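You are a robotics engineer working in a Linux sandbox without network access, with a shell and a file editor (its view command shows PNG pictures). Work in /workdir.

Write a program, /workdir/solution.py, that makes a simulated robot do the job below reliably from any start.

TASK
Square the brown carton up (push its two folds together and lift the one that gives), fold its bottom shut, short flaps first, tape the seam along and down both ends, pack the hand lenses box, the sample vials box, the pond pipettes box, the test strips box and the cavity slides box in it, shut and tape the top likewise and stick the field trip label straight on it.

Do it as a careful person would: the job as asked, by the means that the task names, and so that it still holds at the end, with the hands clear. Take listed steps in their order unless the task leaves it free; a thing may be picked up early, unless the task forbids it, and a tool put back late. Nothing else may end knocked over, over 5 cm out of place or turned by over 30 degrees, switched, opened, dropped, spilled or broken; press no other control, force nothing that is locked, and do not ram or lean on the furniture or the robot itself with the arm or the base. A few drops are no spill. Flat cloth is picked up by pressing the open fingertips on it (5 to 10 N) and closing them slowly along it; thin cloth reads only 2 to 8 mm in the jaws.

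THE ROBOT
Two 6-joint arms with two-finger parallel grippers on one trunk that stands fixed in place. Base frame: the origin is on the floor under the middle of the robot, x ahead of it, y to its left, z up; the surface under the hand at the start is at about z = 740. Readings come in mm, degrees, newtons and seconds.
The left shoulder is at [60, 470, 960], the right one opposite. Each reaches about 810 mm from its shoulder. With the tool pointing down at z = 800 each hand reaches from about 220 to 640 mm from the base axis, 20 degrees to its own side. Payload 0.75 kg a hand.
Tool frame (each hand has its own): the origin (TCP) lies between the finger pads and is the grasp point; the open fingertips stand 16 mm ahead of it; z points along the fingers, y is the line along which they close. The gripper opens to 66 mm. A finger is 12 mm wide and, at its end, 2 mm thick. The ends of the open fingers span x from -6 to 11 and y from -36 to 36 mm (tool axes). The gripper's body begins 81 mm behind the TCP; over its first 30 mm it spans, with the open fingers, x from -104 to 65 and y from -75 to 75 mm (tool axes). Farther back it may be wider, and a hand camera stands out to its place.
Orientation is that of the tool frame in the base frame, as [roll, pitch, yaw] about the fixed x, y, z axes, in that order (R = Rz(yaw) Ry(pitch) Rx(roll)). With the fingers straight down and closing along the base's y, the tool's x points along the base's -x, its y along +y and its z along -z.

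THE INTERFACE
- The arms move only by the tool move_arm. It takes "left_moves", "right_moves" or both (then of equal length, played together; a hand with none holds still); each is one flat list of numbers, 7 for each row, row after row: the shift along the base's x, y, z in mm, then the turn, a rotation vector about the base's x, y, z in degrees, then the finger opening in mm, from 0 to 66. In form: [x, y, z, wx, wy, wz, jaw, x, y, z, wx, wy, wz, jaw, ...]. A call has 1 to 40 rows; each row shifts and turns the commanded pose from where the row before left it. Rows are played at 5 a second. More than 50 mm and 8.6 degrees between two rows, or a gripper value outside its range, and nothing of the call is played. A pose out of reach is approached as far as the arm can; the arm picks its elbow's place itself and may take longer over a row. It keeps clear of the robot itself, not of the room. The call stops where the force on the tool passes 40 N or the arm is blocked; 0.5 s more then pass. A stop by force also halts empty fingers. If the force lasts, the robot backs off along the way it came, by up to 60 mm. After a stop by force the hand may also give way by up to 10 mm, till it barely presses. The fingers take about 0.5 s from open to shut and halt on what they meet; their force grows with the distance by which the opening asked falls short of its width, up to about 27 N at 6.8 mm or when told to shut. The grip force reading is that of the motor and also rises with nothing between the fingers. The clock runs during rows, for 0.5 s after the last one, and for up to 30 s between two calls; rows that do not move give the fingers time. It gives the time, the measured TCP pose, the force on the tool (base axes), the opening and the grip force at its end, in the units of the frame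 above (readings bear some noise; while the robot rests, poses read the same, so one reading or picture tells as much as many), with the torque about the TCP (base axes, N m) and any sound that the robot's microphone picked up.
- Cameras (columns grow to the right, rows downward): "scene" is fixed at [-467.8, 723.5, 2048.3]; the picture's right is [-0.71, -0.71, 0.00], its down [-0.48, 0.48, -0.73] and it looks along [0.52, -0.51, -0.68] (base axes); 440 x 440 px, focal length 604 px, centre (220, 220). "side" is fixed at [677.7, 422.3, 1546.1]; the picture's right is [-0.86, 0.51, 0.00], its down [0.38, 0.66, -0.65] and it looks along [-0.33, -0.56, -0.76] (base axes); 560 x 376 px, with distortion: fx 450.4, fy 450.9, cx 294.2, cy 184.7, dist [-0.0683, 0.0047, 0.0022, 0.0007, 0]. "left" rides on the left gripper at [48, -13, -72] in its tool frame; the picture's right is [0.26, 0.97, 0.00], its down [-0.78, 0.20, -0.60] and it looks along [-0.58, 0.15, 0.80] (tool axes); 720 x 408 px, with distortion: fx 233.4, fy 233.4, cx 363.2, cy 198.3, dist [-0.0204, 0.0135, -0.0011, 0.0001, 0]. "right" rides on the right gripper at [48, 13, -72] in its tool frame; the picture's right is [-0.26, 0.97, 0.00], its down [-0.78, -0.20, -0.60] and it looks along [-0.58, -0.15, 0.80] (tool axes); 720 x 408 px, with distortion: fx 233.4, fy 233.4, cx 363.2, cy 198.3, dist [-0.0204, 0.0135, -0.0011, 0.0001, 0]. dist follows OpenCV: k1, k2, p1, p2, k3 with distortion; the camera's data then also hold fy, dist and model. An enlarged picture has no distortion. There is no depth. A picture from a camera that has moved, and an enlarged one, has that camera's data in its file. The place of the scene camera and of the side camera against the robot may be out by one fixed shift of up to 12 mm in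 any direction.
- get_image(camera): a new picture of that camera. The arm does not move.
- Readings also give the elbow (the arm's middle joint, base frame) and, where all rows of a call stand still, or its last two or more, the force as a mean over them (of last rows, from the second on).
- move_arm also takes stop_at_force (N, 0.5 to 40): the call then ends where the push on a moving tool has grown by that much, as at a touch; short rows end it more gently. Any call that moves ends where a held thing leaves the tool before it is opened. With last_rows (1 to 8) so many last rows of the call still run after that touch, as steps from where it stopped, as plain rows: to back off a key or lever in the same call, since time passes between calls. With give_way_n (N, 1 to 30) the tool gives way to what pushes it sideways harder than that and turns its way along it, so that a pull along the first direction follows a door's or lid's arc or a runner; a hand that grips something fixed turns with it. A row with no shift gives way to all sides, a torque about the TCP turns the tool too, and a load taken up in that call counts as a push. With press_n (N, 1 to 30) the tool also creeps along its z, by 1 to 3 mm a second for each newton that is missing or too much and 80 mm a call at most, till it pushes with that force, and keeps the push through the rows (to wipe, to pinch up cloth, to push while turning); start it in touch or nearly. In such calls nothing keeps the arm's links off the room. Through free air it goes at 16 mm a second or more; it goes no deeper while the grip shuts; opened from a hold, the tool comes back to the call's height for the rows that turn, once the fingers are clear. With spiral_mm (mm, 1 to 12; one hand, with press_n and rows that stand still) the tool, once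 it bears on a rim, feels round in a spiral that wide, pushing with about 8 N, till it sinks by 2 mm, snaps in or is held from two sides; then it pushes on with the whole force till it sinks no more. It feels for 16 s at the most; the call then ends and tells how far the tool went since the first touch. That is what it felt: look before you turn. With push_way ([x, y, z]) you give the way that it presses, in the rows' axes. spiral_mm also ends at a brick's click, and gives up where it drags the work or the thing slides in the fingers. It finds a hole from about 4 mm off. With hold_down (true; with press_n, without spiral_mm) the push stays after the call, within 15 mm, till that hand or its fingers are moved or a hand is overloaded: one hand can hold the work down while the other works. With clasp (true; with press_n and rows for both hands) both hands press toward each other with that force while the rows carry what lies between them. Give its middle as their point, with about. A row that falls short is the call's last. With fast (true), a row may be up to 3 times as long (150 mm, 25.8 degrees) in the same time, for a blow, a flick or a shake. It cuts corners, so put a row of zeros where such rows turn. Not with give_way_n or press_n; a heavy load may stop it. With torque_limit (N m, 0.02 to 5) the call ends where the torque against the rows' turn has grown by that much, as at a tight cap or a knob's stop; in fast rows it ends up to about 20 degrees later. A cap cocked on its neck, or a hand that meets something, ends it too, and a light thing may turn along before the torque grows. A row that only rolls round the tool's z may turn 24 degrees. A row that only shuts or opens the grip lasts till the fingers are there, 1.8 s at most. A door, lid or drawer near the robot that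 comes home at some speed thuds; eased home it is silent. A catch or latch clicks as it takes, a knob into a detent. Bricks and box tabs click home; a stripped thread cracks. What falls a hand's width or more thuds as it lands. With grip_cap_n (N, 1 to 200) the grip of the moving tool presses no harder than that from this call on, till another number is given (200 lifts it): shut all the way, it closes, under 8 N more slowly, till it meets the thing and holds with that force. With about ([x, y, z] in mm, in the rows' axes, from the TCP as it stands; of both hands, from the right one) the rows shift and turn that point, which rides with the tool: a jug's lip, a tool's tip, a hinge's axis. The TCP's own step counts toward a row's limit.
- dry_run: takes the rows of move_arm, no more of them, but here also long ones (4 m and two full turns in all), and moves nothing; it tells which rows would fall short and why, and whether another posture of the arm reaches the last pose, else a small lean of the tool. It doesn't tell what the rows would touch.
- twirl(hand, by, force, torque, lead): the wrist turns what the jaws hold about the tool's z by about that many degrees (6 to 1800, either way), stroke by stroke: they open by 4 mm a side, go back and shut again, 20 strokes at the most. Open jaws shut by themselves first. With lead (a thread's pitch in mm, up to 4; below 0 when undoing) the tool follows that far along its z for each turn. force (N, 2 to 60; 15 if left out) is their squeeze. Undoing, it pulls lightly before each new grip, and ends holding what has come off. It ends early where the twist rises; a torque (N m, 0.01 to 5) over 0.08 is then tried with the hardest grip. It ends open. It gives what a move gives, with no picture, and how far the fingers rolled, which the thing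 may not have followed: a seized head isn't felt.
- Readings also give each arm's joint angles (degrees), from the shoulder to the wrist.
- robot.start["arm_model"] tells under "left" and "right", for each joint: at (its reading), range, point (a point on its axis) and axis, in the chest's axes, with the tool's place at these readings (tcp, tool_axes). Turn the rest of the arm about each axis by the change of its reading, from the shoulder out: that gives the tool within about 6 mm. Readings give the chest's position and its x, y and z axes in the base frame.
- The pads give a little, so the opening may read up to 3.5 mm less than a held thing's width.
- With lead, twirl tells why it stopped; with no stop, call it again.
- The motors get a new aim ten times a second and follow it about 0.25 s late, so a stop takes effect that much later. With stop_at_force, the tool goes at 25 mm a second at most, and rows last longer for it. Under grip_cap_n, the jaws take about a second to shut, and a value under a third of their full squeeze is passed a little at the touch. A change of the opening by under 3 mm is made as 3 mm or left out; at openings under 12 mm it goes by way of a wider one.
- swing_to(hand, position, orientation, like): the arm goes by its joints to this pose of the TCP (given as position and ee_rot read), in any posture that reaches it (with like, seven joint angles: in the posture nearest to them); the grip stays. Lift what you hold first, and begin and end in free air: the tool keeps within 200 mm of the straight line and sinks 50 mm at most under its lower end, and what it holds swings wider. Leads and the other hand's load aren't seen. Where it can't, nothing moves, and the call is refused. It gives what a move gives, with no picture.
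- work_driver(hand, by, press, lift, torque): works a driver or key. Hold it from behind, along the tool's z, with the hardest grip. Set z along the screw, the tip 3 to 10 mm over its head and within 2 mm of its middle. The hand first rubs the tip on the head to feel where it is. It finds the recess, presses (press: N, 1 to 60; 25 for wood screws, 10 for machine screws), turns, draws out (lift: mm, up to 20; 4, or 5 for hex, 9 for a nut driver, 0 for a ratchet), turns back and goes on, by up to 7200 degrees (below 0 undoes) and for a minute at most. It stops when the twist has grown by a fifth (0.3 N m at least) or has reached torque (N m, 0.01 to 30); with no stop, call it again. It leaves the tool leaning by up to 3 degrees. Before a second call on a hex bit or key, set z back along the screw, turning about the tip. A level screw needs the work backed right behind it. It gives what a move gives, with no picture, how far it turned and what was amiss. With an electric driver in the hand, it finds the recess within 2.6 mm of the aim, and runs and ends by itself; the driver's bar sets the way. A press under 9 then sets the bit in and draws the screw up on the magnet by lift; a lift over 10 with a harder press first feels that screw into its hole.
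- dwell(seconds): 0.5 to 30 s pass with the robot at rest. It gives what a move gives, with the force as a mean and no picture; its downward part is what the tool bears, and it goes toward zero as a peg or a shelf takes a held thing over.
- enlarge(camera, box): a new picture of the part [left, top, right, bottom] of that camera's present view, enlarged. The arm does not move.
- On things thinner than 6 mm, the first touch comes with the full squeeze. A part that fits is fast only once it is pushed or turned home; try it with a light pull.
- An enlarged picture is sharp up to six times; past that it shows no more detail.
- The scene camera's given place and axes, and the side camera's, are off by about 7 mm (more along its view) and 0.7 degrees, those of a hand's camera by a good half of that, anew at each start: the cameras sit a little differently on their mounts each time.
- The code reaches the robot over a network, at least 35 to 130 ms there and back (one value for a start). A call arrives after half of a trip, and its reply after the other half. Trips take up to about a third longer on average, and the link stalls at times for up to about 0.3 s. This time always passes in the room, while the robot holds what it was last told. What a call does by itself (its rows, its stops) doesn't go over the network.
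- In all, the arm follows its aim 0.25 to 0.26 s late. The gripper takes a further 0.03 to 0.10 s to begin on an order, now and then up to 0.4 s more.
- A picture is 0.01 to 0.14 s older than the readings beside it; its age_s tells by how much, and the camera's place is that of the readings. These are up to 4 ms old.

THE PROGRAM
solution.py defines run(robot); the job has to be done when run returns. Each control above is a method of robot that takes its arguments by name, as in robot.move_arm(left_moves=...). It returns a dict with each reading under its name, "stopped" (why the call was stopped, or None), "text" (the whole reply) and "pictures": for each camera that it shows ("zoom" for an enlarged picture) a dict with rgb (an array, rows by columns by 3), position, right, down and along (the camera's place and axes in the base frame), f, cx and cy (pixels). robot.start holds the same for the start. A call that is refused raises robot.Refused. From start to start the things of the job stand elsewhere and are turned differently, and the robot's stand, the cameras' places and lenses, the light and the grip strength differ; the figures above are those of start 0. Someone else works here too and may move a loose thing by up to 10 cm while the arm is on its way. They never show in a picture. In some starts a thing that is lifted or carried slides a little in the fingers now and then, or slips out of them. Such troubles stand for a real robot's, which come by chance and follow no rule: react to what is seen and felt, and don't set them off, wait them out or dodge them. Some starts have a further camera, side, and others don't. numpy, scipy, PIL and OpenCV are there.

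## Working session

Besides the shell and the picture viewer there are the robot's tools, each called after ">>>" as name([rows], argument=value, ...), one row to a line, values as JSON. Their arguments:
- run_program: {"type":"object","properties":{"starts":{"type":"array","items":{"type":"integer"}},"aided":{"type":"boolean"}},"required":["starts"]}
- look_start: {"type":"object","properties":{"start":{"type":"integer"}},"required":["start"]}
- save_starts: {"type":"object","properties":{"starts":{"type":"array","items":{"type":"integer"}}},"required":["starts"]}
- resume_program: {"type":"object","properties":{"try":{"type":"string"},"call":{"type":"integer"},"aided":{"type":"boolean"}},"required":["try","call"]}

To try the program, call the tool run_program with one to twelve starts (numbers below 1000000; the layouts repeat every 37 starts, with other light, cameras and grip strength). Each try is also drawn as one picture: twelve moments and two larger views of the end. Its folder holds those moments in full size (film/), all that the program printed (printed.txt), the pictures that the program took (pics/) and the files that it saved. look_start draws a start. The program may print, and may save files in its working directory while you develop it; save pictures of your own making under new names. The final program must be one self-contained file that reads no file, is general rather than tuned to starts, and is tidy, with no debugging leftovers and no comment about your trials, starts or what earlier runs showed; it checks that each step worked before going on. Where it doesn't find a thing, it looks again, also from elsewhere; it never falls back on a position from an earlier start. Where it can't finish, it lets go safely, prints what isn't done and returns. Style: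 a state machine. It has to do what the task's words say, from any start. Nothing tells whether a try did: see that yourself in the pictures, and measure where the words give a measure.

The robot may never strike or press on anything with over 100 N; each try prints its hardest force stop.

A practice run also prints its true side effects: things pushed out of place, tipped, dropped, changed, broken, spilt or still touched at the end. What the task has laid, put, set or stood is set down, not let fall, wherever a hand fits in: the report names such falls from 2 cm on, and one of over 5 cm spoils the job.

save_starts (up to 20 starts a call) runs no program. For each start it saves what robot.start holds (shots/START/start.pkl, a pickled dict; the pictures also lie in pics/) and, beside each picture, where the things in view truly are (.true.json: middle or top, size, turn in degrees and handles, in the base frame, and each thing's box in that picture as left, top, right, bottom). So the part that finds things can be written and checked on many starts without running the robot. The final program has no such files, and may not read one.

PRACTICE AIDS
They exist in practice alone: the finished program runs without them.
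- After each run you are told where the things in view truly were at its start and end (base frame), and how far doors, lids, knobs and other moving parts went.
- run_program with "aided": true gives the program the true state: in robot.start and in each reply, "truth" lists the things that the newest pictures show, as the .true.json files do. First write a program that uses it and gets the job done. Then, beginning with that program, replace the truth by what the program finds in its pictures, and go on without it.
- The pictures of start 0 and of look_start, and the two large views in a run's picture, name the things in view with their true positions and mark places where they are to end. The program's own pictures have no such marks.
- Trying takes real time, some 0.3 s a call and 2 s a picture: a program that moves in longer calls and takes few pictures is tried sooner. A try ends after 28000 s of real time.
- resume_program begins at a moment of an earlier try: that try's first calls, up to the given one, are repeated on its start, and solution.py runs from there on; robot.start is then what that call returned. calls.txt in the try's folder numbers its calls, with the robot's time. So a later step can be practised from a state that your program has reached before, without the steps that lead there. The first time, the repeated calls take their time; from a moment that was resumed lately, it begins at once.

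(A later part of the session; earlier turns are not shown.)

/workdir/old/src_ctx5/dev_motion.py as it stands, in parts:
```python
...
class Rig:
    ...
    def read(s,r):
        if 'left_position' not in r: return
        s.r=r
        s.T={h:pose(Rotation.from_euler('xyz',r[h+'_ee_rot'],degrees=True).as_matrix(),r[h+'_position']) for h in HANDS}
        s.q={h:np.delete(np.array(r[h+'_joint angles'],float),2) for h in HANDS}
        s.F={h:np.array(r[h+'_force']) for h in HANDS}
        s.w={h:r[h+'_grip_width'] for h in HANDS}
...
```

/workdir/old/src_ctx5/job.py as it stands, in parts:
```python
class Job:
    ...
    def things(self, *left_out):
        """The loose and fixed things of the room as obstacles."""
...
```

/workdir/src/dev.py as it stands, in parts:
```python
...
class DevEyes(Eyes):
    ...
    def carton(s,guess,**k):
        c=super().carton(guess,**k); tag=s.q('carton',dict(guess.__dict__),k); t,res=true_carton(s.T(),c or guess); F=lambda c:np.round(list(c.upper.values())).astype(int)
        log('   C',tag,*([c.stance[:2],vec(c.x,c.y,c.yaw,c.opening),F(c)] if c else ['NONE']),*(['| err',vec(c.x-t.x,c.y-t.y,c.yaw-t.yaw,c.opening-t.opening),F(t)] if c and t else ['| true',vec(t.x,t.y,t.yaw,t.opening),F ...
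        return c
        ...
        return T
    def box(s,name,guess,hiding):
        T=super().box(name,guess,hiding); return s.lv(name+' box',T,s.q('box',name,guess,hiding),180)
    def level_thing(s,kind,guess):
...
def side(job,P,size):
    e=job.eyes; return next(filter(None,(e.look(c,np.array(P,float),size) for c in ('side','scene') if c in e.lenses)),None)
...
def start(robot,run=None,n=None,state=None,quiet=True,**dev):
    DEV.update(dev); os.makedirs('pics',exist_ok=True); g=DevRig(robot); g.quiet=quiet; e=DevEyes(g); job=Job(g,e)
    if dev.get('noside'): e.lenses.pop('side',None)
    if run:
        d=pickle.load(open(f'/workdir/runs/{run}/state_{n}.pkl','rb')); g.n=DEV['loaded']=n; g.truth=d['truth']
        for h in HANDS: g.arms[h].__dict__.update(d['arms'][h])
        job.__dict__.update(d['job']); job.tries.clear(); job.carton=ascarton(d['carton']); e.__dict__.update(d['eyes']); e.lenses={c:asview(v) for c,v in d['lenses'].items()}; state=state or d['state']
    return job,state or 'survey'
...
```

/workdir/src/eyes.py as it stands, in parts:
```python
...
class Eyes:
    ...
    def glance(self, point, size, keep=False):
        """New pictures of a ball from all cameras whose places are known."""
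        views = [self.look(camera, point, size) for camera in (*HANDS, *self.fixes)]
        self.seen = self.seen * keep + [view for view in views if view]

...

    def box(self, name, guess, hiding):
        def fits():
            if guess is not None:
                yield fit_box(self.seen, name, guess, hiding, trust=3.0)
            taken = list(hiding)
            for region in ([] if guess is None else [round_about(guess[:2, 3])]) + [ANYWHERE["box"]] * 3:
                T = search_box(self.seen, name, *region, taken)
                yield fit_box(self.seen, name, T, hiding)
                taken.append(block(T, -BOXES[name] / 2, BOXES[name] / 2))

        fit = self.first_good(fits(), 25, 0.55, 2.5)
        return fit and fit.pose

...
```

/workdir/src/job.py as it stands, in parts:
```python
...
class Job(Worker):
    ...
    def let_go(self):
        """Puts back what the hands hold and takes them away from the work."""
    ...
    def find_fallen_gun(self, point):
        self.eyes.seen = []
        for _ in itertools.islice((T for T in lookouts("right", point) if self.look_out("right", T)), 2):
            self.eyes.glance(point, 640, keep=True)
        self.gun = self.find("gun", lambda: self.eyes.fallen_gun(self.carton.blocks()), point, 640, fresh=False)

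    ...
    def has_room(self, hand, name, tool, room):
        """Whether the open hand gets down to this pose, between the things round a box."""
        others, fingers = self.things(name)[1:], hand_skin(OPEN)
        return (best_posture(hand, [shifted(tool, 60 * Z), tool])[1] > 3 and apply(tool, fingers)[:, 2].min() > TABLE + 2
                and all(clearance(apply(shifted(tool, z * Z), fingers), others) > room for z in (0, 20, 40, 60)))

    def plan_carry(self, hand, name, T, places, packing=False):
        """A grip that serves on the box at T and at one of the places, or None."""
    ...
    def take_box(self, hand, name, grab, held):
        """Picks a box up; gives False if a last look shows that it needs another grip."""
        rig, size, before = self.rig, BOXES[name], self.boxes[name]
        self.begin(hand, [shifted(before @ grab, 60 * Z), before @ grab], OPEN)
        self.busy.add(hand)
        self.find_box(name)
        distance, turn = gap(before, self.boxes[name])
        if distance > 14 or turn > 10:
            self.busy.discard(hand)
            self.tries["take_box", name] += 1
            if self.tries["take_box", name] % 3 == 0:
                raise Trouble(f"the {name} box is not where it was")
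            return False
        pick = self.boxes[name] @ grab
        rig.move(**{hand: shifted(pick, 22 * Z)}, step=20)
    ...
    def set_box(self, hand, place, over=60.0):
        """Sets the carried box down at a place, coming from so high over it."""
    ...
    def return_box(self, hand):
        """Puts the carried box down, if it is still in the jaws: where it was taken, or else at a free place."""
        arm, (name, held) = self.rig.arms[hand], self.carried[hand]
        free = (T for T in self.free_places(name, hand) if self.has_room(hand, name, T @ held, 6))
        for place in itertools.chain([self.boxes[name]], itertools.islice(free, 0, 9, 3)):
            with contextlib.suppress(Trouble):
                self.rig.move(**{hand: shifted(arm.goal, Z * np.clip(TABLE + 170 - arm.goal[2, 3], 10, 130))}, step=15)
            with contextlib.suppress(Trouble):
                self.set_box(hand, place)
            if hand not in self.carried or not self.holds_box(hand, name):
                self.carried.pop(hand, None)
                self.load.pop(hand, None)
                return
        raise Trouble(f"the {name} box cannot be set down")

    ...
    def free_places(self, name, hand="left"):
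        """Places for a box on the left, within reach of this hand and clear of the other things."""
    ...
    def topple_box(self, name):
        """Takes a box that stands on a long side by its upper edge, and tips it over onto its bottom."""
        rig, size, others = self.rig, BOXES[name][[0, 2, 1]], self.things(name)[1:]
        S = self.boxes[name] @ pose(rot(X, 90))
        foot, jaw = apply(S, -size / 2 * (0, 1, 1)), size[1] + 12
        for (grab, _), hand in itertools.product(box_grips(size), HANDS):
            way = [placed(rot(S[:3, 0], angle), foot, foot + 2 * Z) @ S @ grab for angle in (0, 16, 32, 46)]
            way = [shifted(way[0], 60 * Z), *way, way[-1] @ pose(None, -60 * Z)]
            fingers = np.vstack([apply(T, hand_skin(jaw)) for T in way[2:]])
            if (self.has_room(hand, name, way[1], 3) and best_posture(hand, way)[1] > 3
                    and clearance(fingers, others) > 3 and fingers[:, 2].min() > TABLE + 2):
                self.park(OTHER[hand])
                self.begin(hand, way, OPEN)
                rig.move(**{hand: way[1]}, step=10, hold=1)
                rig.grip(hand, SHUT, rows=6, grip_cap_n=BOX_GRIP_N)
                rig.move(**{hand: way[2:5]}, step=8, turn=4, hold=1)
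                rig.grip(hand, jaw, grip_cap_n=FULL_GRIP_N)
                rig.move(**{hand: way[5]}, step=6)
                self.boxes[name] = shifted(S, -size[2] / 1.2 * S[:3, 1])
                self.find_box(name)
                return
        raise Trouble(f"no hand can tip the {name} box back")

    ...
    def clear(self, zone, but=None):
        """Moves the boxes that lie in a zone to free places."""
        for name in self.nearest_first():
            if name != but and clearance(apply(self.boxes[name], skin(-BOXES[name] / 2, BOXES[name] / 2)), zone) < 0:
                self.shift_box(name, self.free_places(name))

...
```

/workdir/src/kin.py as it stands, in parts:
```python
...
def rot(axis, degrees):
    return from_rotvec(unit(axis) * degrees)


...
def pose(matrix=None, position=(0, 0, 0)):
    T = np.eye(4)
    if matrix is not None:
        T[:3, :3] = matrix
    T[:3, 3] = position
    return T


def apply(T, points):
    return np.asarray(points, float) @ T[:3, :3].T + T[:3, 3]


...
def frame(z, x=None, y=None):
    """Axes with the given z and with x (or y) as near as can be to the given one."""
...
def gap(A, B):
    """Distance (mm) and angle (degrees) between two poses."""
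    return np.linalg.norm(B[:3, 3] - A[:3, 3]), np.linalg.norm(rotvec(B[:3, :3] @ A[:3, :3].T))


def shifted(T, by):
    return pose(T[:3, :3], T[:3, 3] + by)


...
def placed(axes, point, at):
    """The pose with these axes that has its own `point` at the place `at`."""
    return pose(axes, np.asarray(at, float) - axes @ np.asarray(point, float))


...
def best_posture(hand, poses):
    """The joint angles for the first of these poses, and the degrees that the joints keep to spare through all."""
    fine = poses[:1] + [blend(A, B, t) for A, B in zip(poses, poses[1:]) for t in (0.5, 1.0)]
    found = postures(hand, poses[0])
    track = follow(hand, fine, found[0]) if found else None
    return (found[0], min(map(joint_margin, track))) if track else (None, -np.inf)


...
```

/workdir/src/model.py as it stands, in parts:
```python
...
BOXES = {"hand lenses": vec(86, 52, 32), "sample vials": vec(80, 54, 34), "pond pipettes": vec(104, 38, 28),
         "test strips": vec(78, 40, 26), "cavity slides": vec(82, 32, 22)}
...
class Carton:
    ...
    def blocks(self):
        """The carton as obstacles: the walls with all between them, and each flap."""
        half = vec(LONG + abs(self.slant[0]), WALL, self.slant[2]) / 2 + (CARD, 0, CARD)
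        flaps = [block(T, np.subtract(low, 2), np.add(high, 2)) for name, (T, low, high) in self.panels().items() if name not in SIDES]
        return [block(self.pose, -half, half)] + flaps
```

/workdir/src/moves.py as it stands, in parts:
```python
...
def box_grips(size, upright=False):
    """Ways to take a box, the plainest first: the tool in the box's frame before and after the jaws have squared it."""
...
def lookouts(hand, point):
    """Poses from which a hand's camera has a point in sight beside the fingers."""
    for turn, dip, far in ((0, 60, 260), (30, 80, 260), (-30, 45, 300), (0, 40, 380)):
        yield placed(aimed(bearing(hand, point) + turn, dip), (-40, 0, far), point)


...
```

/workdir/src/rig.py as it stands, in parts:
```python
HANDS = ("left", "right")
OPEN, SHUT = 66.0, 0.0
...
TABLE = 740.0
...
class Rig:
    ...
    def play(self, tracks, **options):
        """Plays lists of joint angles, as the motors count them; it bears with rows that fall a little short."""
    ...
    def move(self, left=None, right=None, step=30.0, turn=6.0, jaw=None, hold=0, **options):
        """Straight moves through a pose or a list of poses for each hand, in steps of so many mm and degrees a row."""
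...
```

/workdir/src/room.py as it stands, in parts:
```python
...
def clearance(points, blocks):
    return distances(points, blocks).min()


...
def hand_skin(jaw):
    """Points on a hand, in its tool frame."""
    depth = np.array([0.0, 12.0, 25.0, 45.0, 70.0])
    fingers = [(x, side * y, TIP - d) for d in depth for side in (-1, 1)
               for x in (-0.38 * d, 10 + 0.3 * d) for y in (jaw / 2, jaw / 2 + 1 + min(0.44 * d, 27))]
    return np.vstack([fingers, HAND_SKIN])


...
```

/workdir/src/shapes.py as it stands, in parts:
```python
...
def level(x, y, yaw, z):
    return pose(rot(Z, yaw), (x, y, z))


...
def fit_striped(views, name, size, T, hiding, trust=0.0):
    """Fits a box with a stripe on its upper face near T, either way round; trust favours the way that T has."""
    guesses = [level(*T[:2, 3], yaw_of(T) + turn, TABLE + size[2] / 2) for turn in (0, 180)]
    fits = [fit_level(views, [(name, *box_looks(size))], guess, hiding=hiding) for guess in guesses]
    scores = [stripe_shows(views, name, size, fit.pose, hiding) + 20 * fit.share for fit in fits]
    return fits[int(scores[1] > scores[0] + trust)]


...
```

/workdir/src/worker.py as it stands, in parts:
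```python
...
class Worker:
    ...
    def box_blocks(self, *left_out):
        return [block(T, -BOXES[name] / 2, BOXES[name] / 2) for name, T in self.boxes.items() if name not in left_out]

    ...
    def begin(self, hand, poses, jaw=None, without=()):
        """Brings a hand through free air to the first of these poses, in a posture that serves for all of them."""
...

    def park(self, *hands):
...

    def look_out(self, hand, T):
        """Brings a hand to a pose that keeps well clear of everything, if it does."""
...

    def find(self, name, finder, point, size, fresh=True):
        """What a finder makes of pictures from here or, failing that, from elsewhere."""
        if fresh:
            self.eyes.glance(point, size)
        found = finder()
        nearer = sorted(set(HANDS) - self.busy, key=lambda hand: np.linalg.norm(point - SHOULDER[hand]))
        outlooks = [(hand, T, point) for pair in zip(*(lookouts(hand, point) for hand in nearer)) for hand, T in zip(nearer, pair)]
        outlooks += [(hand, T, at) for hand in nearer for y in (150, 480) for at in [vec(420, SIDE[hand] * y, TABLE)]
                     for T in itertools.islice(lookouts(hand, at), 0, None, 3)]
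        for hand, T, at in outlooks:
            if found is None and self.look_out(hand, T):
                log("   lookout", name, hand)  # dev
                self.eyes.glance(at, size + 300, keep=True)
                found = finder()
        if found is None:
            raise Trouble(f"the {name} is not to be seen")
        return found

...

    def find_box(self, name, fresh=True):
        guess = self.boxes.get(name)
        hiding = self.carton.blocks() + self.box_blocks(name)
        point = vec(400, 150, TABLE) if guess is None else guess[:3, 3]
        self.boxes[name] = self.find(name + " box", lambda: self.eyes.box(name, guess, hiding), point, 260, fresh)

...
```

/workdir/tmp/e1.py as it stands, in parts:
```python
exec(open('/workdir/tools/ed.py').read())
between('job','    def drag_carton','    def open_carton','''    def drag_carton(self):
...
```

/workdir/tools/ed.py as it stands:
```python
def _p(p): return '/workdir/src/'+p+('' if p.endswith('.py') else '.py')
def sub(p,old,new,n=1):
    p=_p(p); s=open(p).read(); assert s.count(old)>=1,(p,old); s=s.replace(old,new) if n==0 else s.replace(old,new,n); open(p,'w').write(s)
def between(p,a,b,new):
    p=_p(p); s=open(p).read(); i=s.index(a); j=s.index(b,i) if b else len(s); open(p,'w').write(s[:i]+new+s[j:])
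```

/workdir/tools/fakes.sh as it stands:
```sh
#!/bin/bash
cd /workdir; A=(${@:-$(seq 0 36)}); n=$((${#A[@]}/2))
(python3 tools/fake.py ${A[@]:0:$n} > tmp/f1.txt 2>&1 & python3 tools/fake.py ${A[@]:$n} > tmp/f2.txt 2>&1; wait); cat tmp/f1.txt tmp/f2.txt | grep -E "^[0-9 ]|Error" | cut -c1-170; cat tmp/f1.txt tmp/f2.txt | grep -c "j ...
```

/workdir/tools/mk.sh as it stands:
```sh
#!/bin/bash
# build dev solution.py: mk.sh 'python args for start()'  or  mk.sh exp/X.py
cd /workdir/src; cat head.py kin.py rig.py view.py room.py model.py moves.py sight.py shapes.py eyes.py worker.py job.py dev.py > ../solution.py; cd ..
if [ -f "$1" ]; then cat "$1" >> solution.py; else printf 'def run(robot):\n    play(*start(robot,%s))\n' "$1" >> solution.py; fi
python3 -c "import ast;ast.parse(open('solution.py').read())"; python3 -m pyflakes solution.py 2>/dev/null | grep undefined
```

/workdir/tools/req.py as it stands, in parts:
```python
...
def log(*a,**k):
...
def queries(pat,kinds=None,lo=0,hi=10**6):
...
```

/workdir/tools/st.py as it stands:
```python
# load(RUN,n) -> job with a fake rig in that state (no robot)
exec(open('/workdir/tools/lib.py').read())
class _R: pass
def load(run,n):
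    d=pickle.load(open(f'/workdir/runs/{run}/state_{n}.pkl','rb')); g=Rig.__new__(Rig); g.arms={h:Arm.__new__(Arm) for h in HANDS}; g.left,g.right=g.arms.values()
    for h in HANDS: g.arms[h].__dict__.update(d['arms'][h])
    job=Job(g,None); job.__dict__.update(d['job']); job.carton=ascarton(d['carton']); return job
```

```bash
cd /workdir && cat > exp/tip.py <<'EOF'
def run(robot):
    job,state=start(robot,stop='drag_carton',halt=8)
    play(job,state)
    for name in BOXES:
        point=job.boxes[name][:3,3]
        for T in lookouts('left',point):
            if job.look_out('left',T):
                job.eyes.glance(point,260); DEV['tipped']=None
                job.eyes.box(name,job.boxes[name],job.carton.blocks()+job.box_blocks(name)); log('      ',DEV['tipped'] and np.round(DEV['tipped'],2).tolist())
EOF
tools/mk.sh exp/tip.py; cat tools/vs.py | head -20; cat tools/req.py | head -40
```

```text
# vs.py RUN cols size n1 n2 ... (or a-b): sheet of saved views
import sys; exec(open('/workdir/tools/lib.py').read())
run,cols,size=sys.argv[1],int(sys.argv[2]),int(sys.argv[3]); ns=[]
for a in sys.argv[4:]: ns+=list(range(int(a.split('-')[0]),int(a.split('-')[-1])+1))
ims=[]
for n in ns:
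    f=f'/workdir/runs/{run}/pics/v{n:04d}.pkl'
    if not os.path.exists(f): continue
    im=pickle.load(open(f,'rb'))['rgb']; h,w=im.shape[:2]
    H=size*2//3; k=min(size/im.shape[1],H/im.shape[0]); im=cv2.resize(im,None,fx=k,fy=k,interpolation=cv2.INTER_AREA)[:H,:size]; o=np.zeros((H,size,3),'uint8'); o[:im.shape[0],:im.shape[1]]=im
    cv2.putText(o,str(n),(4,16),0,.55,(255,255,0),2); ims.append(o)
sheet(ims,cols)
# replay saved vision queries: req.py 'RUNGLOB' KINDS [a-b]   (import for queries())
import sys; exec(open('/workdir/tools/lib.py').read())
def log(*a,**k):
    if not QUIET: print(*[round(float(x),2) if isinstance(x,(float,np.floating)) else x for x in a])
QUIET=False
class Stub: pass
def queries(pat,kinds=None,lo=0,hi=10**6):
    for run in sorted(glob.glob('/workdir/runs/'+pat)):
        st=sorted(glob.glob(run+'/state_*.pkl'),key=lambda f:int(f.split('_')[-1][:-4]))
        if not st: continue
        d=pickle.load(open(st[-1],'rb')); cache={}
        if 'eyes' not in d: continue
        def view(n):
            if n not in cache:
                if len(cache)>40: cache.clear()
                v=asview(pickle.load(open(f'{run}/pics/v{n:04d}.pkl','rb'))); cache[n]=v
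                if v.hand: v.correct(d['arms'][v.hand]['offsets'],d['arms'][v.hand]['mount']); v.cast=d['eyes']['casts'].get(v.hand,v.cast)
            return cache[n]
        for f in sorted(glob.glob(run+'/pics/q*.pkl'),key=lambda f:[int(x) for x in os.path.basename(f)[1:-4].split('_')]):
            n=int(os.path.basename(f)[1:5]); kind,a,ns,T=pickle.load(open(f,'rb'))
            if (kinds and kind not in kinds) or not lo<=n<=hi: continue
            e=DevEyes.__new__(DevEyes); e.rig=Stub(); e.rig.n=n; e.rig.truth=e.rig.fresh=T; e.seen=[view(k) for k in ns]; e.casts,e.fixes=d['eyes']['casts'],d['eyes']['fixes']
            e.q=lambda kind,*a,e=e:f'#{e.rig.n} '+''.join(v.cam[:2] if not v.hand else v.cam[0].upper() for v in e.seen[-6:])+f' {e.last.hits} {e.last.share:.2f} d{e.last.doubts[:3].max():.1f}'
            e.glance=lambda *a,**k:None; e.look=lambda *a,e=e,**k:e.seen[0]; arm=Stub(); e.rig.right=arm; e.rig.arms={h:arm for h in HANDS}; arm.pose=a[-1] if len(a) else None
            yield os.path.basename(run),n,kind,a,e
def redo(kind,a,e):
    if kind=='carton': return e.carton(ascarton(a[0]),**a[1])
    if kind=='box': return e.box(*a)
    if kind in('gun','label'): return e.level_thing(kind,*a)
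    if kind=='hang': return e.gun_in_hand(*a[:2])
    if kind=='held': return e.box_in_hand(*a[:3])
    if kind=='lheld': return e.label_in_hand(*a[:2])
    if kind=='lat': return e.label_at(*a)
    if kind=='tape': e.last=Stub(); e.q=lambda *a:''; return e.bare_places(ascarton(a[0]))
if __name__=='__main__' and sys.argv[0].endswith('req.py'):
    r=[int(x) for x in sys.argv[3].split('-')] if len(sys.argv)>3 else [0,10**6]; last=None
    for run,n,kind,a,e in queries(sys.argv[1],sys.argv[2].split(','),r[0],r[-1]):
        if run!=last: print('##',run); last=run
        redo(kind,a,e)
```

>>> run_program(starts=[7419], aided=true)

```text
start 7419: the program ran to its end; ended at 171 s after 134 calls; force stops 0; side effects: none; picture: runs/157_start7419/film.png
truly, at the start (base frame, mm): brown carton middle [332.0, -103.0, 743.0], turned -108.0 degrees; hand lenses box middle [250.0, 277.0, 756.0], turned 117.0 degrees; brown carton inside top [294.0, -91.0, 815.0], turned -108.0 degrees; sample vials box middle [545.0, 250.0, 757.0], turned -128.0 degrees; pond pipettes box middle [590.0, 98.0, 754.0], turned -54.0 degrees; test strips box middle [400.0, 270.0, 753.0], turned -83.0 degrees; cavity slides box middle [350.0, 138.0, 751.0], turned -76.0 degrees; field trip label middle [548.0, -58.0, 815.0], turned -90.0 degrees; brown carton left wall middle [342.0, -70.0, 750.0], turned to 2.0 degrees (shut 90.0, open 0.0); brown carton left top flap middle [416.0, -94.0, 750.0], turned to 0.0 degrees (shut 90.0, open 0.0); brown carton left bottom flap middle [269.0, -46.0, 750.0], turned to 0.0 degrees (shut 90.0, open 0.0); brown carton front top flap middle [409.0, -128.0, 743.0], turned to 0.0 degrees (shut 90.0, open 0.0); brown carton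 front bottom flap middle [254.0, -79.0, 743.0], turned to 0.0 degrees (shut 90.0, open 0.0); brown carton back wall middle [289.0, -237.0, 752.0], turned to 178.0 degrees (shut 90.0, open 0.0); brown carton back top flap middle [366.0, -261.0, 752.0], turned to 0.0 degrees (shut 90.0, open 0.0); brown carton back bottom flap middle [212.0, -212.0, 752.0], turned to 0.0 degrees (shut 90.0, open 0.0)
truly, at the end (base frame, mm): brown carton middle [332.0, -103.0, 743.0], turned -108.0 degrees; hand lenses box middle [250.0, 277.0, 756.0], turned 117.0 degrees; brown carton inside top [294.0, -91.0, 815.0], turned -108.0 degrees; sample vials box middle [545.0, 250.0, 757.0], turned -128.0 degrees; pond pipettes box middle [271.0, 392.0, 754.0], turned 161.0 degrees; test strips box middle [400.0, 270.0, 753.0], turned -83.0 degrees; cavity slides box middle [473.0, 353.0, 751.0], turned 165.0 degrees; field trip label middle [548.0, -58.0, 815.0], turned -90.0 degrees; red tape gun middle [397.0, -496.0, 769.0], turned 11.0 degrees; brown carton right top flap middle [352.0, -294.0, 746.0], turned to -0.0 degrees (shut 90.0, open 0.0); brown carton right wall middle [278.0, -270.0, 746.0], turned to 2.0 degrees (shut 90.0, open 0.0); brown carton back top flap middle [366.0, -261.0, 752.0], turned to 0.0 degrees (shut 90.0, open 0.0); brown carton back wall middle [289.0, -237.0, 752.0], turned to 178.0 degrees (shut 90.0, open 0.0); brown carton back bottom flap middle [212.0, -212.0, 752.0], turned to 0.0 degrees (shut 90.0, open 0.0)
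truly, parts that move: brown carton left wall turns from 90 (shut) to 0 (open) degrees: 2 at the start, 2 to 2 on the way, 2 at the end; brown carton left top flap turns from 90 (shut) to 0 (open) degrees: 0 at the start, 0 to 0 on the way, 0 at the end; brown carton left bottom flap turns from 90 (shut) to 0 (open) degrees: 0 at the start, 0 to 0 on the way, 0 at the end; brown carton front top flap turns from 90 (shut) to 0 (open) degrees: 0 at the start, 0 to 0 on the way, 0 at the end; brown carton front bottom flap turns from 90 (shut) to 0 (open) degrees: 0 at the start, 0 to 0 on the way, 0 at the end; brown carton back wall turns from 90 (shut) to 0 (open) degrees: 178 at the start, 178 to 178 on the way, 178 at the end; brown carton back top flap turns from 90 (shut) to 0 (open) degrees: 0 at the start, 0 to 0 on the way, 0 at the end; brown carton back bottom flap turns from 90 (shut) to 0 (open) degrees: 0 at the start, 0 to 0 on the way, 0 at the end
```

```bash
cd /workdir && grep -A1 "cavity slide #" runs/157_start7419/log.txt | grep -v "^--\|pick\|pond" | cut -c1-130; awk '/== drag/{f=1} f' runs/157_start7419/log.txt | grep -v "cavity" | awk '/#/{printf "%s %s %s %s | ", $1,$4,$5,$6}'; echo; python3 tools/vs.py 157_start7419 3 520 54-57 120-134
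```

```text
   cavity slide #32 LRLRLR 427 0.86 d0.5 [358.1 135.3 751.  -76.4] | err [ 8.1 -2.7  0.  -0.4] 
   red tape gun #32 LRLRLR 861 0.91 d0.5 [ 399.  -497.6  769.    10.8] | err [ 2.  -1.6  0.  -0.2] 
   cavity slide #42 Lscsi 95 0.88 d0.8 [358.6 136.5 751.  -76.6] | err [ 0.2  0.4  0.  -0. ] 
   cavity slide #57 Lscsi 64 0.86 d0.9 [483.1 351.4 751.  164.6] | err [-0.3  1.5  0.   0.1] 
   cavity slide #126 Lscsi 64 0.74 d1.5 [484.4 347.  756.  -14.5] | err [ 1.1 -2.9  5.   1. ] 
       [0.66, -1.0, 0.74, 20.0]
   cavity slide #130 Lscsi 77 0.95 d1.2 [485.  351.7 751.  164.7] | err [1.7 1.8 0.  0.2] 
       None
   cavity slide #134 Lscsi 50 0.83 d1.5 [488.7 354.8 751.  164.7] | err [5.3 4.8 0.  0.3] 
       [0.83, 30.0, 0.75, 14.0]
hand Lscsi 48 0.63 | hand Lscsi 87 0.93 | hand Lscsi 69 0.96 | sample Lscsi 48 0.60 | sample Lscsi 56 0.68 | sample Lscsi 51 0.65 | sample Lscsi 15 0.26 | pond Lscsi 107 0.96 | pond Lscsi 64 0.98 | test Lscsi 60 0.98 | test Lscsi 64 0.97 | 
```

View /workdir/tmp/a.png

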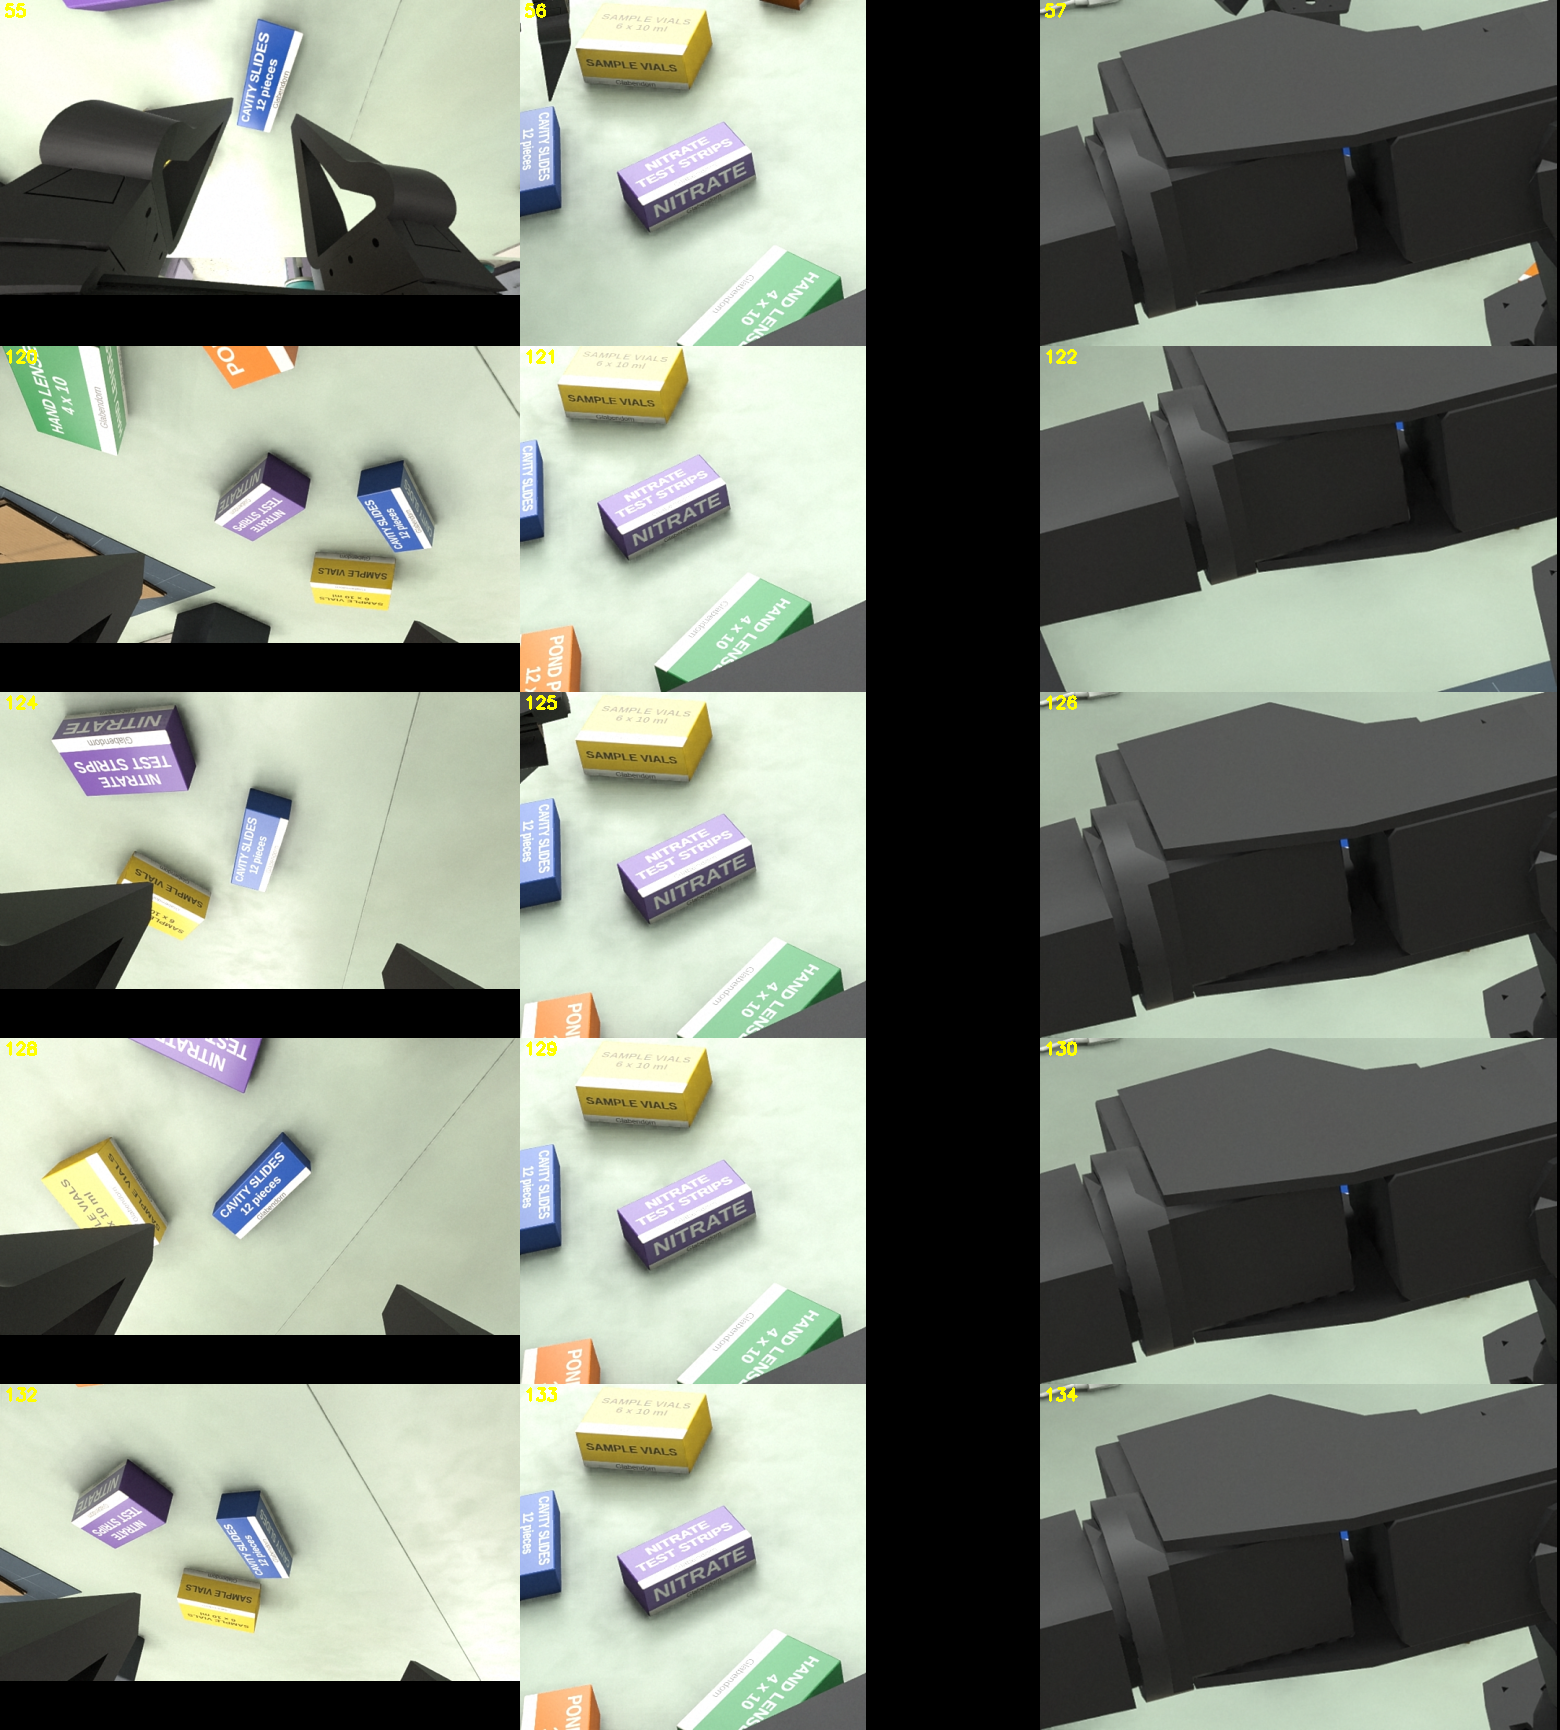

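```bash
cd /workdir && cat > tmp/t1.py <<'EOF'
import sys; sys.argv=['x']; exec(open('/workdir/tools/req.py').read())
Q=list(queries('157_start7419',['box'],80))
by={}
for run,n,kind,a,e in Q: by.setdefault(a[0],[]).append((a,e))
for name,l in by.items():
    a,e=l[0]; e.seen=sum([x[1].seen for x in l],[]); DEV['tipped']=None
    T=a[1]
    for G in (T,T@pose(rot(X,90))):
        e.box(name,G,a[2]); print('     ',len(l),DEV['tipped'] and np.round(DEV['tipped'],2).tolist())
EOF
python3 tmp/t1.py | cut -c1-140; sed -n '/^def box_grips/,/^def /p' src/moves.py; sed -n '/    def has_room/,/    def take_box/p' src/job.py src/worker.py | grep -v "# dev" | head -60
```

```text
   hand lenses  #80 LscsiLscsi 205 0.84 d0.6 [259.6 276.  756.  116.8] | err [-0.   0.   0.   0.3] 
      3 [0.84, 129.0, 0.51, -123.0]
   hand lenses  #80 LscsiLscsi 205 0.84 d0.6 [259.6 276.  756.  116.8] | err [-0.   0.   0.   0.3] 
      3 [0.84, 129.0, 0.51, -123.0]
   sample vials #92 LscsiLscsi 216 0.68 d0.8 [ 554.8  247.2  757.  -128.8] | err [ 0.4  1.   0.  -0.3] 
      4 [0.68, 16.0, 0.39, -423.0]
   sample vials #92 LscsiLscsi 216 0.68 d0.8 [ 554.8  247.2  757.  -128.8] | err [ 0.4  1.   0.  -0.3] 
      4 [0.68, 16.0, 0.39, -423.0]
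   pond pipette #108 LscsiLscsi 169 0.97 d1.0 [281.  392.4 754.  160.6] | err [-0.7  1.6  0.   0.1] 
      2 None
   pond pipette #108 LscsiLscsi 169 0.97 d1.0 [281.  392.4 754.  160.6] | err [-0.7  1.6  0.   0.1] 
      2 None
   test strips  #118 LscsiLscsi 121 0.95 d0.9 [409.6 268.4 753.  -83.5] | err [-0.   0.8  0.   0. ] 
      2 None
   test strips  #118 LscsiLscsi 121 0.95 d0.9 [409.6 268.4 753.  -83.5] | err [-0.   0.8  0.   0. ] 
      2 None
   cavity slide #126 LscsiLscsi 202 0.91 d0.9 [484.2 351.5 751.  164.8] | err [0.9 1.6 0.  0.3] 
      3 [0.91, 160.0, 0.69, 15.0]
   cavity slide #126 LscsiLscsi 202 0.91 d0.9 [484.2 351.5 751.  164.8] | err [0.9 1.6 0.  0.3] 
      3 [0.91, 160.0, 0.69, 15.0]
def box_grips(size, upright=False):
    """Ways to take a box, the plainest first: the tool in the box's frame before and after the jaws have squared it."""
    def tool(twist, tip, lean, turn):
        axes = rot(Z, twist) @ rot(Y, lean) @ rot(X, tip) @ frame(-Z, x=X) @ rot(Z, turn)
        return placed(axes, FINGERTIP, (0, 0, size[2] / 2 - 14))

    twists, tips, leans = (np.union1d(a, np.negative(a)) for a in ((0, 12, 24, 32, 38), (0, 7, 14), (0, 15, 30, 42, 50)))
    ways = itertools.product(twists, tips, leans, (0, 180))
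    for twist, tip, lean, turn in sorted(ways, key=lambda w: abs(w[0]) / 6 + abs(w[1]) / 4 + abs(w[2]) / 15):
        if upright and (tip or lean or abs(twist) > 24) or size[1] / np.cos(np.radians(twist)) + abs(twist) / 5 > 59:
            continue
        yield tool(twist, tip, lean, turn), tool(0, 0, lean, turn)


def box_pulls(T, size):
    def has_room(self, hand, name, tool, room):
        """Whether the open hand gets down to this pose, between the things round a box."""
        others, fingers = self.things(name)[1:], hand_skin(OPEN)
        return (best_posture(hand, [shifted(tool, 60 * Z), tool])[1] > 3 and apply(tool, fingers)[:, 2].min() > TABLE + 2
                and all(clearance(apply(shifted(tool, z * Z), fingers), others) > room for z in (0, 20, 40, 60)))

    def plan_carry(self, hand, name, T, places, packing=False):
        """A grip that serves on the box at T and at one of the places, or None."""
        for grab, held in box_grips(BOXES[name], packing):
            if self.has_room(hand, name, T @ grab, 3):
                for place in places:
                    if (place @ held)[0, 0] < 0 if packing else self.has_room(hand, name, place @ held, 6):
                        return grab, held, place
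        return None

    def holds_box(self, hand, name):
        return abs(self.rig.arms[hand].width - BOXES[name][1] + 1) < 5

    def check_held(self, hand):
        name = self.carried[hand][0]
        if not self.holds_box(hand, name):
            raise Trouble(f"the {name} box has left the jaws")

    def take_box(self, hand, name, grab, held):
```

```bash
cd /workdir && python3 - <<'EOF'
exec(open('tools/ed.py').read())
sub('worker','''    def find(self, name, finder''','''    def look_round(self, hand, point, size, count):
        """Adds pictures of a ball from so many sides to those last seen."""
        for _ in itertools.islice((T for T in lookouts(hand, point) if self.look_out(hand, T)), count):
            self.eyes.glance(point, size, keep=True)

    def find(self, name, finder''')
sub('job','''        for _ in itertools.islice((T for T in lookouts("right", point) if self.look_out("right", T)), 2):
            self.eyes.glance(point, 640, keep=True)
''','''        self.look_round("right", point, 640, 2)
''')
sub('worker','def find_box(self, name, fresh=True):','def find_box(self, name, fresh=True, flat=False):')
sub('worker','self.eyes.box(name, guess, hiding)','self.eyes.box(name, guess, hiding, flat)')
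sub('eyes','''    def box(self, name, guess, hiding):
        def fits():
            if guess is not None:
''','''    def box(self, name, guess, hiding, flat=False):
        """The pose of a box; with flat, it is taken to lie flat unless it has left the place guessed."""
        def fits():
            if flat:
                fit = fit_striped(self.seen, name, BOXES[name], guess, hiding, trust=3.0)
                if gap(fit.pose, guess)[0] < 14:
                    yield fit
            if guess is not None:
''')
sub('dev','''    def box(s,name,guess,hiding):
        T=super().box(name,guess,hiding)''','''    def box(s,name,guess,hiding,flat=False):
        T=super().box(name,guess,hiding,flat)''')
sub('job','''        self.busy.add(hand)
        self.find_box(name)
''','''        self.busy.add(hand)
        self.find_box(name, flat=True)
''')
sub('job','''                    self.set_box(hand, place)
                    self.find_box(name)
''','''                    self.set_box(hand, place)
                    self.find_box(name, flat=True)
''')
EOF
sed -n '/^def box_pulls/,/^def /p' src/moves.py; sed -n '/    def pull_box/,/    def topple_box/p' src/job.py; grep -n "def box\|def carton\|class \|def call" tools/fake.py; cat > tmp/t2.py <<'EOF'
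exec(open('/workdir/tools/st.py').read())
job=load('156_start7419',546); name='cavity slides'; rng=np.random.default_rng(1)
def plan(job,name):
    size, others = BOXES[name][[0, 2, 1]], job.things(name)[1:]
    S = job.boxes[name] @ pose(rot(X, 90))
    foot, jaw = apply(S, -size / 2 * (0, 1, 1)), size[1] + 12
    grip=False
    for (grab, _), hand in itertools.product(box_grips(size), HANDS):
        way = [placed(rot(S[:3, 0], angle), foot, foot + 2 * Z) @ S @ grab for angle in (0, 16, 32, 46)]
        way = [shifted(way[0], 60 * Z), *way, way[-1] @ pose(None, -60 * Z)]
        fingers = np.vstack([apply(T, hand_skin(jaw)) for T in way[2:]])
        if job.has_room(hand, name, way[1], 3):
            grip=True
            if best_posture(hand, way)[1] > 3 and clearance(fingers, others) > 3 and fingers[:, 2].min() > TABLE + 2: return 'Y'
    return 'g' if grip else '-'
print(job.edge)
for x,y in ((483,350),(300,390),(300,250),(400,270),(480,200),(275,70),(400,100),(560,120)):
    out=''
    for yaw in range(0,360,45):
        job.boxes[name]=level(x,y,yaw,TABLE+16)@pose(rot(X,-90)); out+=plan(job,name)
    print(x,y,out,flush=True)
EOF
time python3 tmp/t2.py
```

```text
def box_pulls(T, size):
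    """Ways to draw the box at T nearer with the shut left fingers on its top: their poses, and the shift of the box."""
    top = apply(T, size[2] / 2 * Z)
    for length, swerve, dip in itertools.product((90, 55), (0, 25, -25, 50, -50), (55, 45, 35)):
        axes, shift = aimed(bearing("left", top), dip, 90), -length * heading(bearing("left", top) + swerve)
        over, first, last = (placed(axes, FINGERTIP, at) for at in (top + 45 * Z, top, top + shift))
        yield [over, first, pushing("left", first, -7 * Z), pushing("left", last, 4 * unit(shift) - 7 * Z),
               last, shifted(last, 45 * Z)], shift


def packed(B, name):
    def pull_box(self, name):
        """Draws a box that no grip reaches toward the left arm, with the fingertips on its top."""
        T, size, others = self.boxes[name], BOXES[name], self.things(name)[1:]
        sides = apply(T, skin(-size / 2, size / 2, 15.0))
        for way, shift in box_pulls(T, size):
            lane = np.vstack([sides + share * shift for share in np.linspace(0.15, 1, 6)])
            if (clearance(lane, others) > 6 and lane[:, 0].min() > self.edge + 10 and best_posture("left", way)[1] > 0
                    and min(clearance(apply(P, hand_skin(SHUT)), others) for P in way) > 2):
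                self.park("right")
                self.begin("left", way, SHUT)
                self.rig.move(left=way[1:3], step=6, hold=1)
                self.rig.move(left=way[3:], step=8)
                self.boxes[name] = shifted(T, 0.8 * shift)
                self.find_box(name)
                return True
        return False

    def topple_box(self, name):
4:class Fake:
5:    class Refused(Exception): pass
25:class FakeEyes:
26:    def carton(s,g,anywhere=False,**k):
29:    def box(s,name,g,hid):
39:    def box_shows(s,*a): return True
178.94247377419885
483 350 YYYYYYYY
300 390 YYYYYYYY
300 250 YYYYYYYY
400 270 YYYYYYYY
480 200 YYYYYYYY
275 70 gYYYYYYg
400 100 gYYYYYYY
560 120 YgYYYYYY
real	0m38.472s
user	0m37.075s
sys	0m0.371s
```

```bash
cd /workdir && python3 - <<'EOF'
exec(open('tools/ed.py').read())
sub('job','''        """Takes a box that stands on a long side by its upper edge, and tips it over onto its bottom."""
        rig, size, others = self.rig, BOXES[name][[0, 2, 1]], self.things(name)[1:]
        S = self.boxes[name] @ pose(rot(X, 90))
''','''        """Looks from several sides whether a box stands on a long side; if so, tips it over onto its bottom."""
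        rig, size, others, point = self.rig, BOXES[name][[0, 2, 1]], self.things(name)[1:], self.boxes[name][:3, 3]
        self.eyes.glance(point, 260)
        self.look_round("left" if point[1] > -60 else "right", point, 260, 3)
        self.find_box(name, fresh=False)
        T = self.boxes[name]
        if T[2, 2] > 0.5:
            return
        S = pose(frame(Z, x=np.cross(T[:3, 2], Z)), T[:3, 3])
''')
EOF
sed -i 's/def box(s,name,g,hid):/def box(s,name,g,hid,flat=False):/' tools/fake.py; sed -n 4,24p tools/fake.py | cut -c1-220; grep -n "span\|fold" tools/fake.py tools/fakes.sh | cut -c1-200
cat > exp/tip.py <<'EOF'
def run(robot):
    job,state=start(robot,stop='drag_carton',halt=8)
    play(job,state); g=job.rig
    def truth(tag,name):
        side(job,job.boxes[name][:3,3],300); t=job.eyes.T().get(name+' box',{}); log(tag,name,t.get('centre'),t.get('yaw'),'tilt',t.get('tilt'),'| up',job.boxes[name][2,:3].round(1))
    for name,sign in [(n,s) for n in ('cavity slides','test strips','pond pipettes') for s in (1,-1)]:
        try:
            job.find_box(name); done=False
            for P in job.free_places(name)[::3]:
                plan=job.plan_carry('left',name,job.boxes[name],[P])
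                if not plan: continue
                grab,held,_=plan
                T=P@pose(rot(X,sign*75))@held; T=shifted(T,Z*(TABLE+8-apply(T,hand_skin(OPEN))[:,2].min()))
                if best_posture('left',[shifted(T,70*Z),T])[1]>3 and clearance(apply(T,hand_skin(OPEN)),job.things(name)[1:])>8: done=True; break
            if not done or not job.take_box('left',name,grab,held): log('SKIP',name,sign); continue
            job.begin('left',[shifted(T,70*Z),T],without=[name]); g.move(left=T,step=12,hold=2); g.grip('left',66,grip_cap_n=200)
            g.move(left=[T@pose(None,-50*Z),shifted(T@pose(None,-50*Z),80*Z)],step=30)
            job.carried.clear(); job.load.clear(); job.busy.clear(); job.boxes[name]=P; job.park('left')
            job.find_box(name); truth('DROPPED %d'%sign,name)
            for _ in range(2):
                if job.boxes[name][2,2]<.5: job.topple_box(name); job.park('left'); truth('TOPPLED',name)
        except Trouble as t:
            log('TROUBLE',t); job.let_go()
EOF
tools/mk.sh exp/tip.py; echo built
```

```text
class Fake:
    class Refused(Exception): pass
    def __init__(s):
        s.q={h:PARKED[h].copy() for h in HANDS}; s.T={h:forward(h,s.q[h])[0] for h in HANDS}; s.jaw={h:66 for h in HANDS}; s.t=0; s.w=2.3; s.start=s.reply(); s.reset()
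    def reset(s): s.m={h:(99,999) for h in HANDS}
    def reply(s):
        r={'heard':'rip','stopped':None,'time_s':s.t,'pictures':{}}
        for h in HANDS:
            q=s.q[h]+sag(h,s.q[h]); T=forward(h,q)[0]
            r.update({h+'_ee_rot':Rotation.from_matrix(T[:3,:3]).as_euler('xyz',degrees=True),h+'_position':T[:3,3],h+'_joint angles':np.insert(q,2,0),h+'_force':np.zeros(3),h+'_grip_width':max(s.jaw[h],s.w),h+'_gripper_
        return r
    def swing_to(s,**k): return s.reply()
    def move_arm(s,**k):
        for h in HANDS:
            for r in np.reshape(k.get(h+'_moves',[]),(-1,7)):
                assert np.linalg.norm(r[:3])<=50 and np.linalg.norm(r[3:6])<=8.6,r
                s.T[h]=pose(from_rotvec(r[3:6])@s.T[h][:3,:3],s.T[h][:3,3]+r[:3]); s.q[h]=nearest_posture(h,s.T[h],s.q[h]); s.jaw[h]=r[6]
                s.m[h]=np.minimum(s.m[h],(joint_margin(s.q[h]),clearance(apply(s.T[h],HAND_SKIN),JOB.things('carton','gun',*[c[0] for c in JOB.carried.values()]))))
        s.t+=.2*max(len(k.get(h+'_moves',[]))/7 for h in HANDS)+.6
        return s.reply()
P=lambda t:pose(rot(Z,t['yaw']),t['centre'])
built
```

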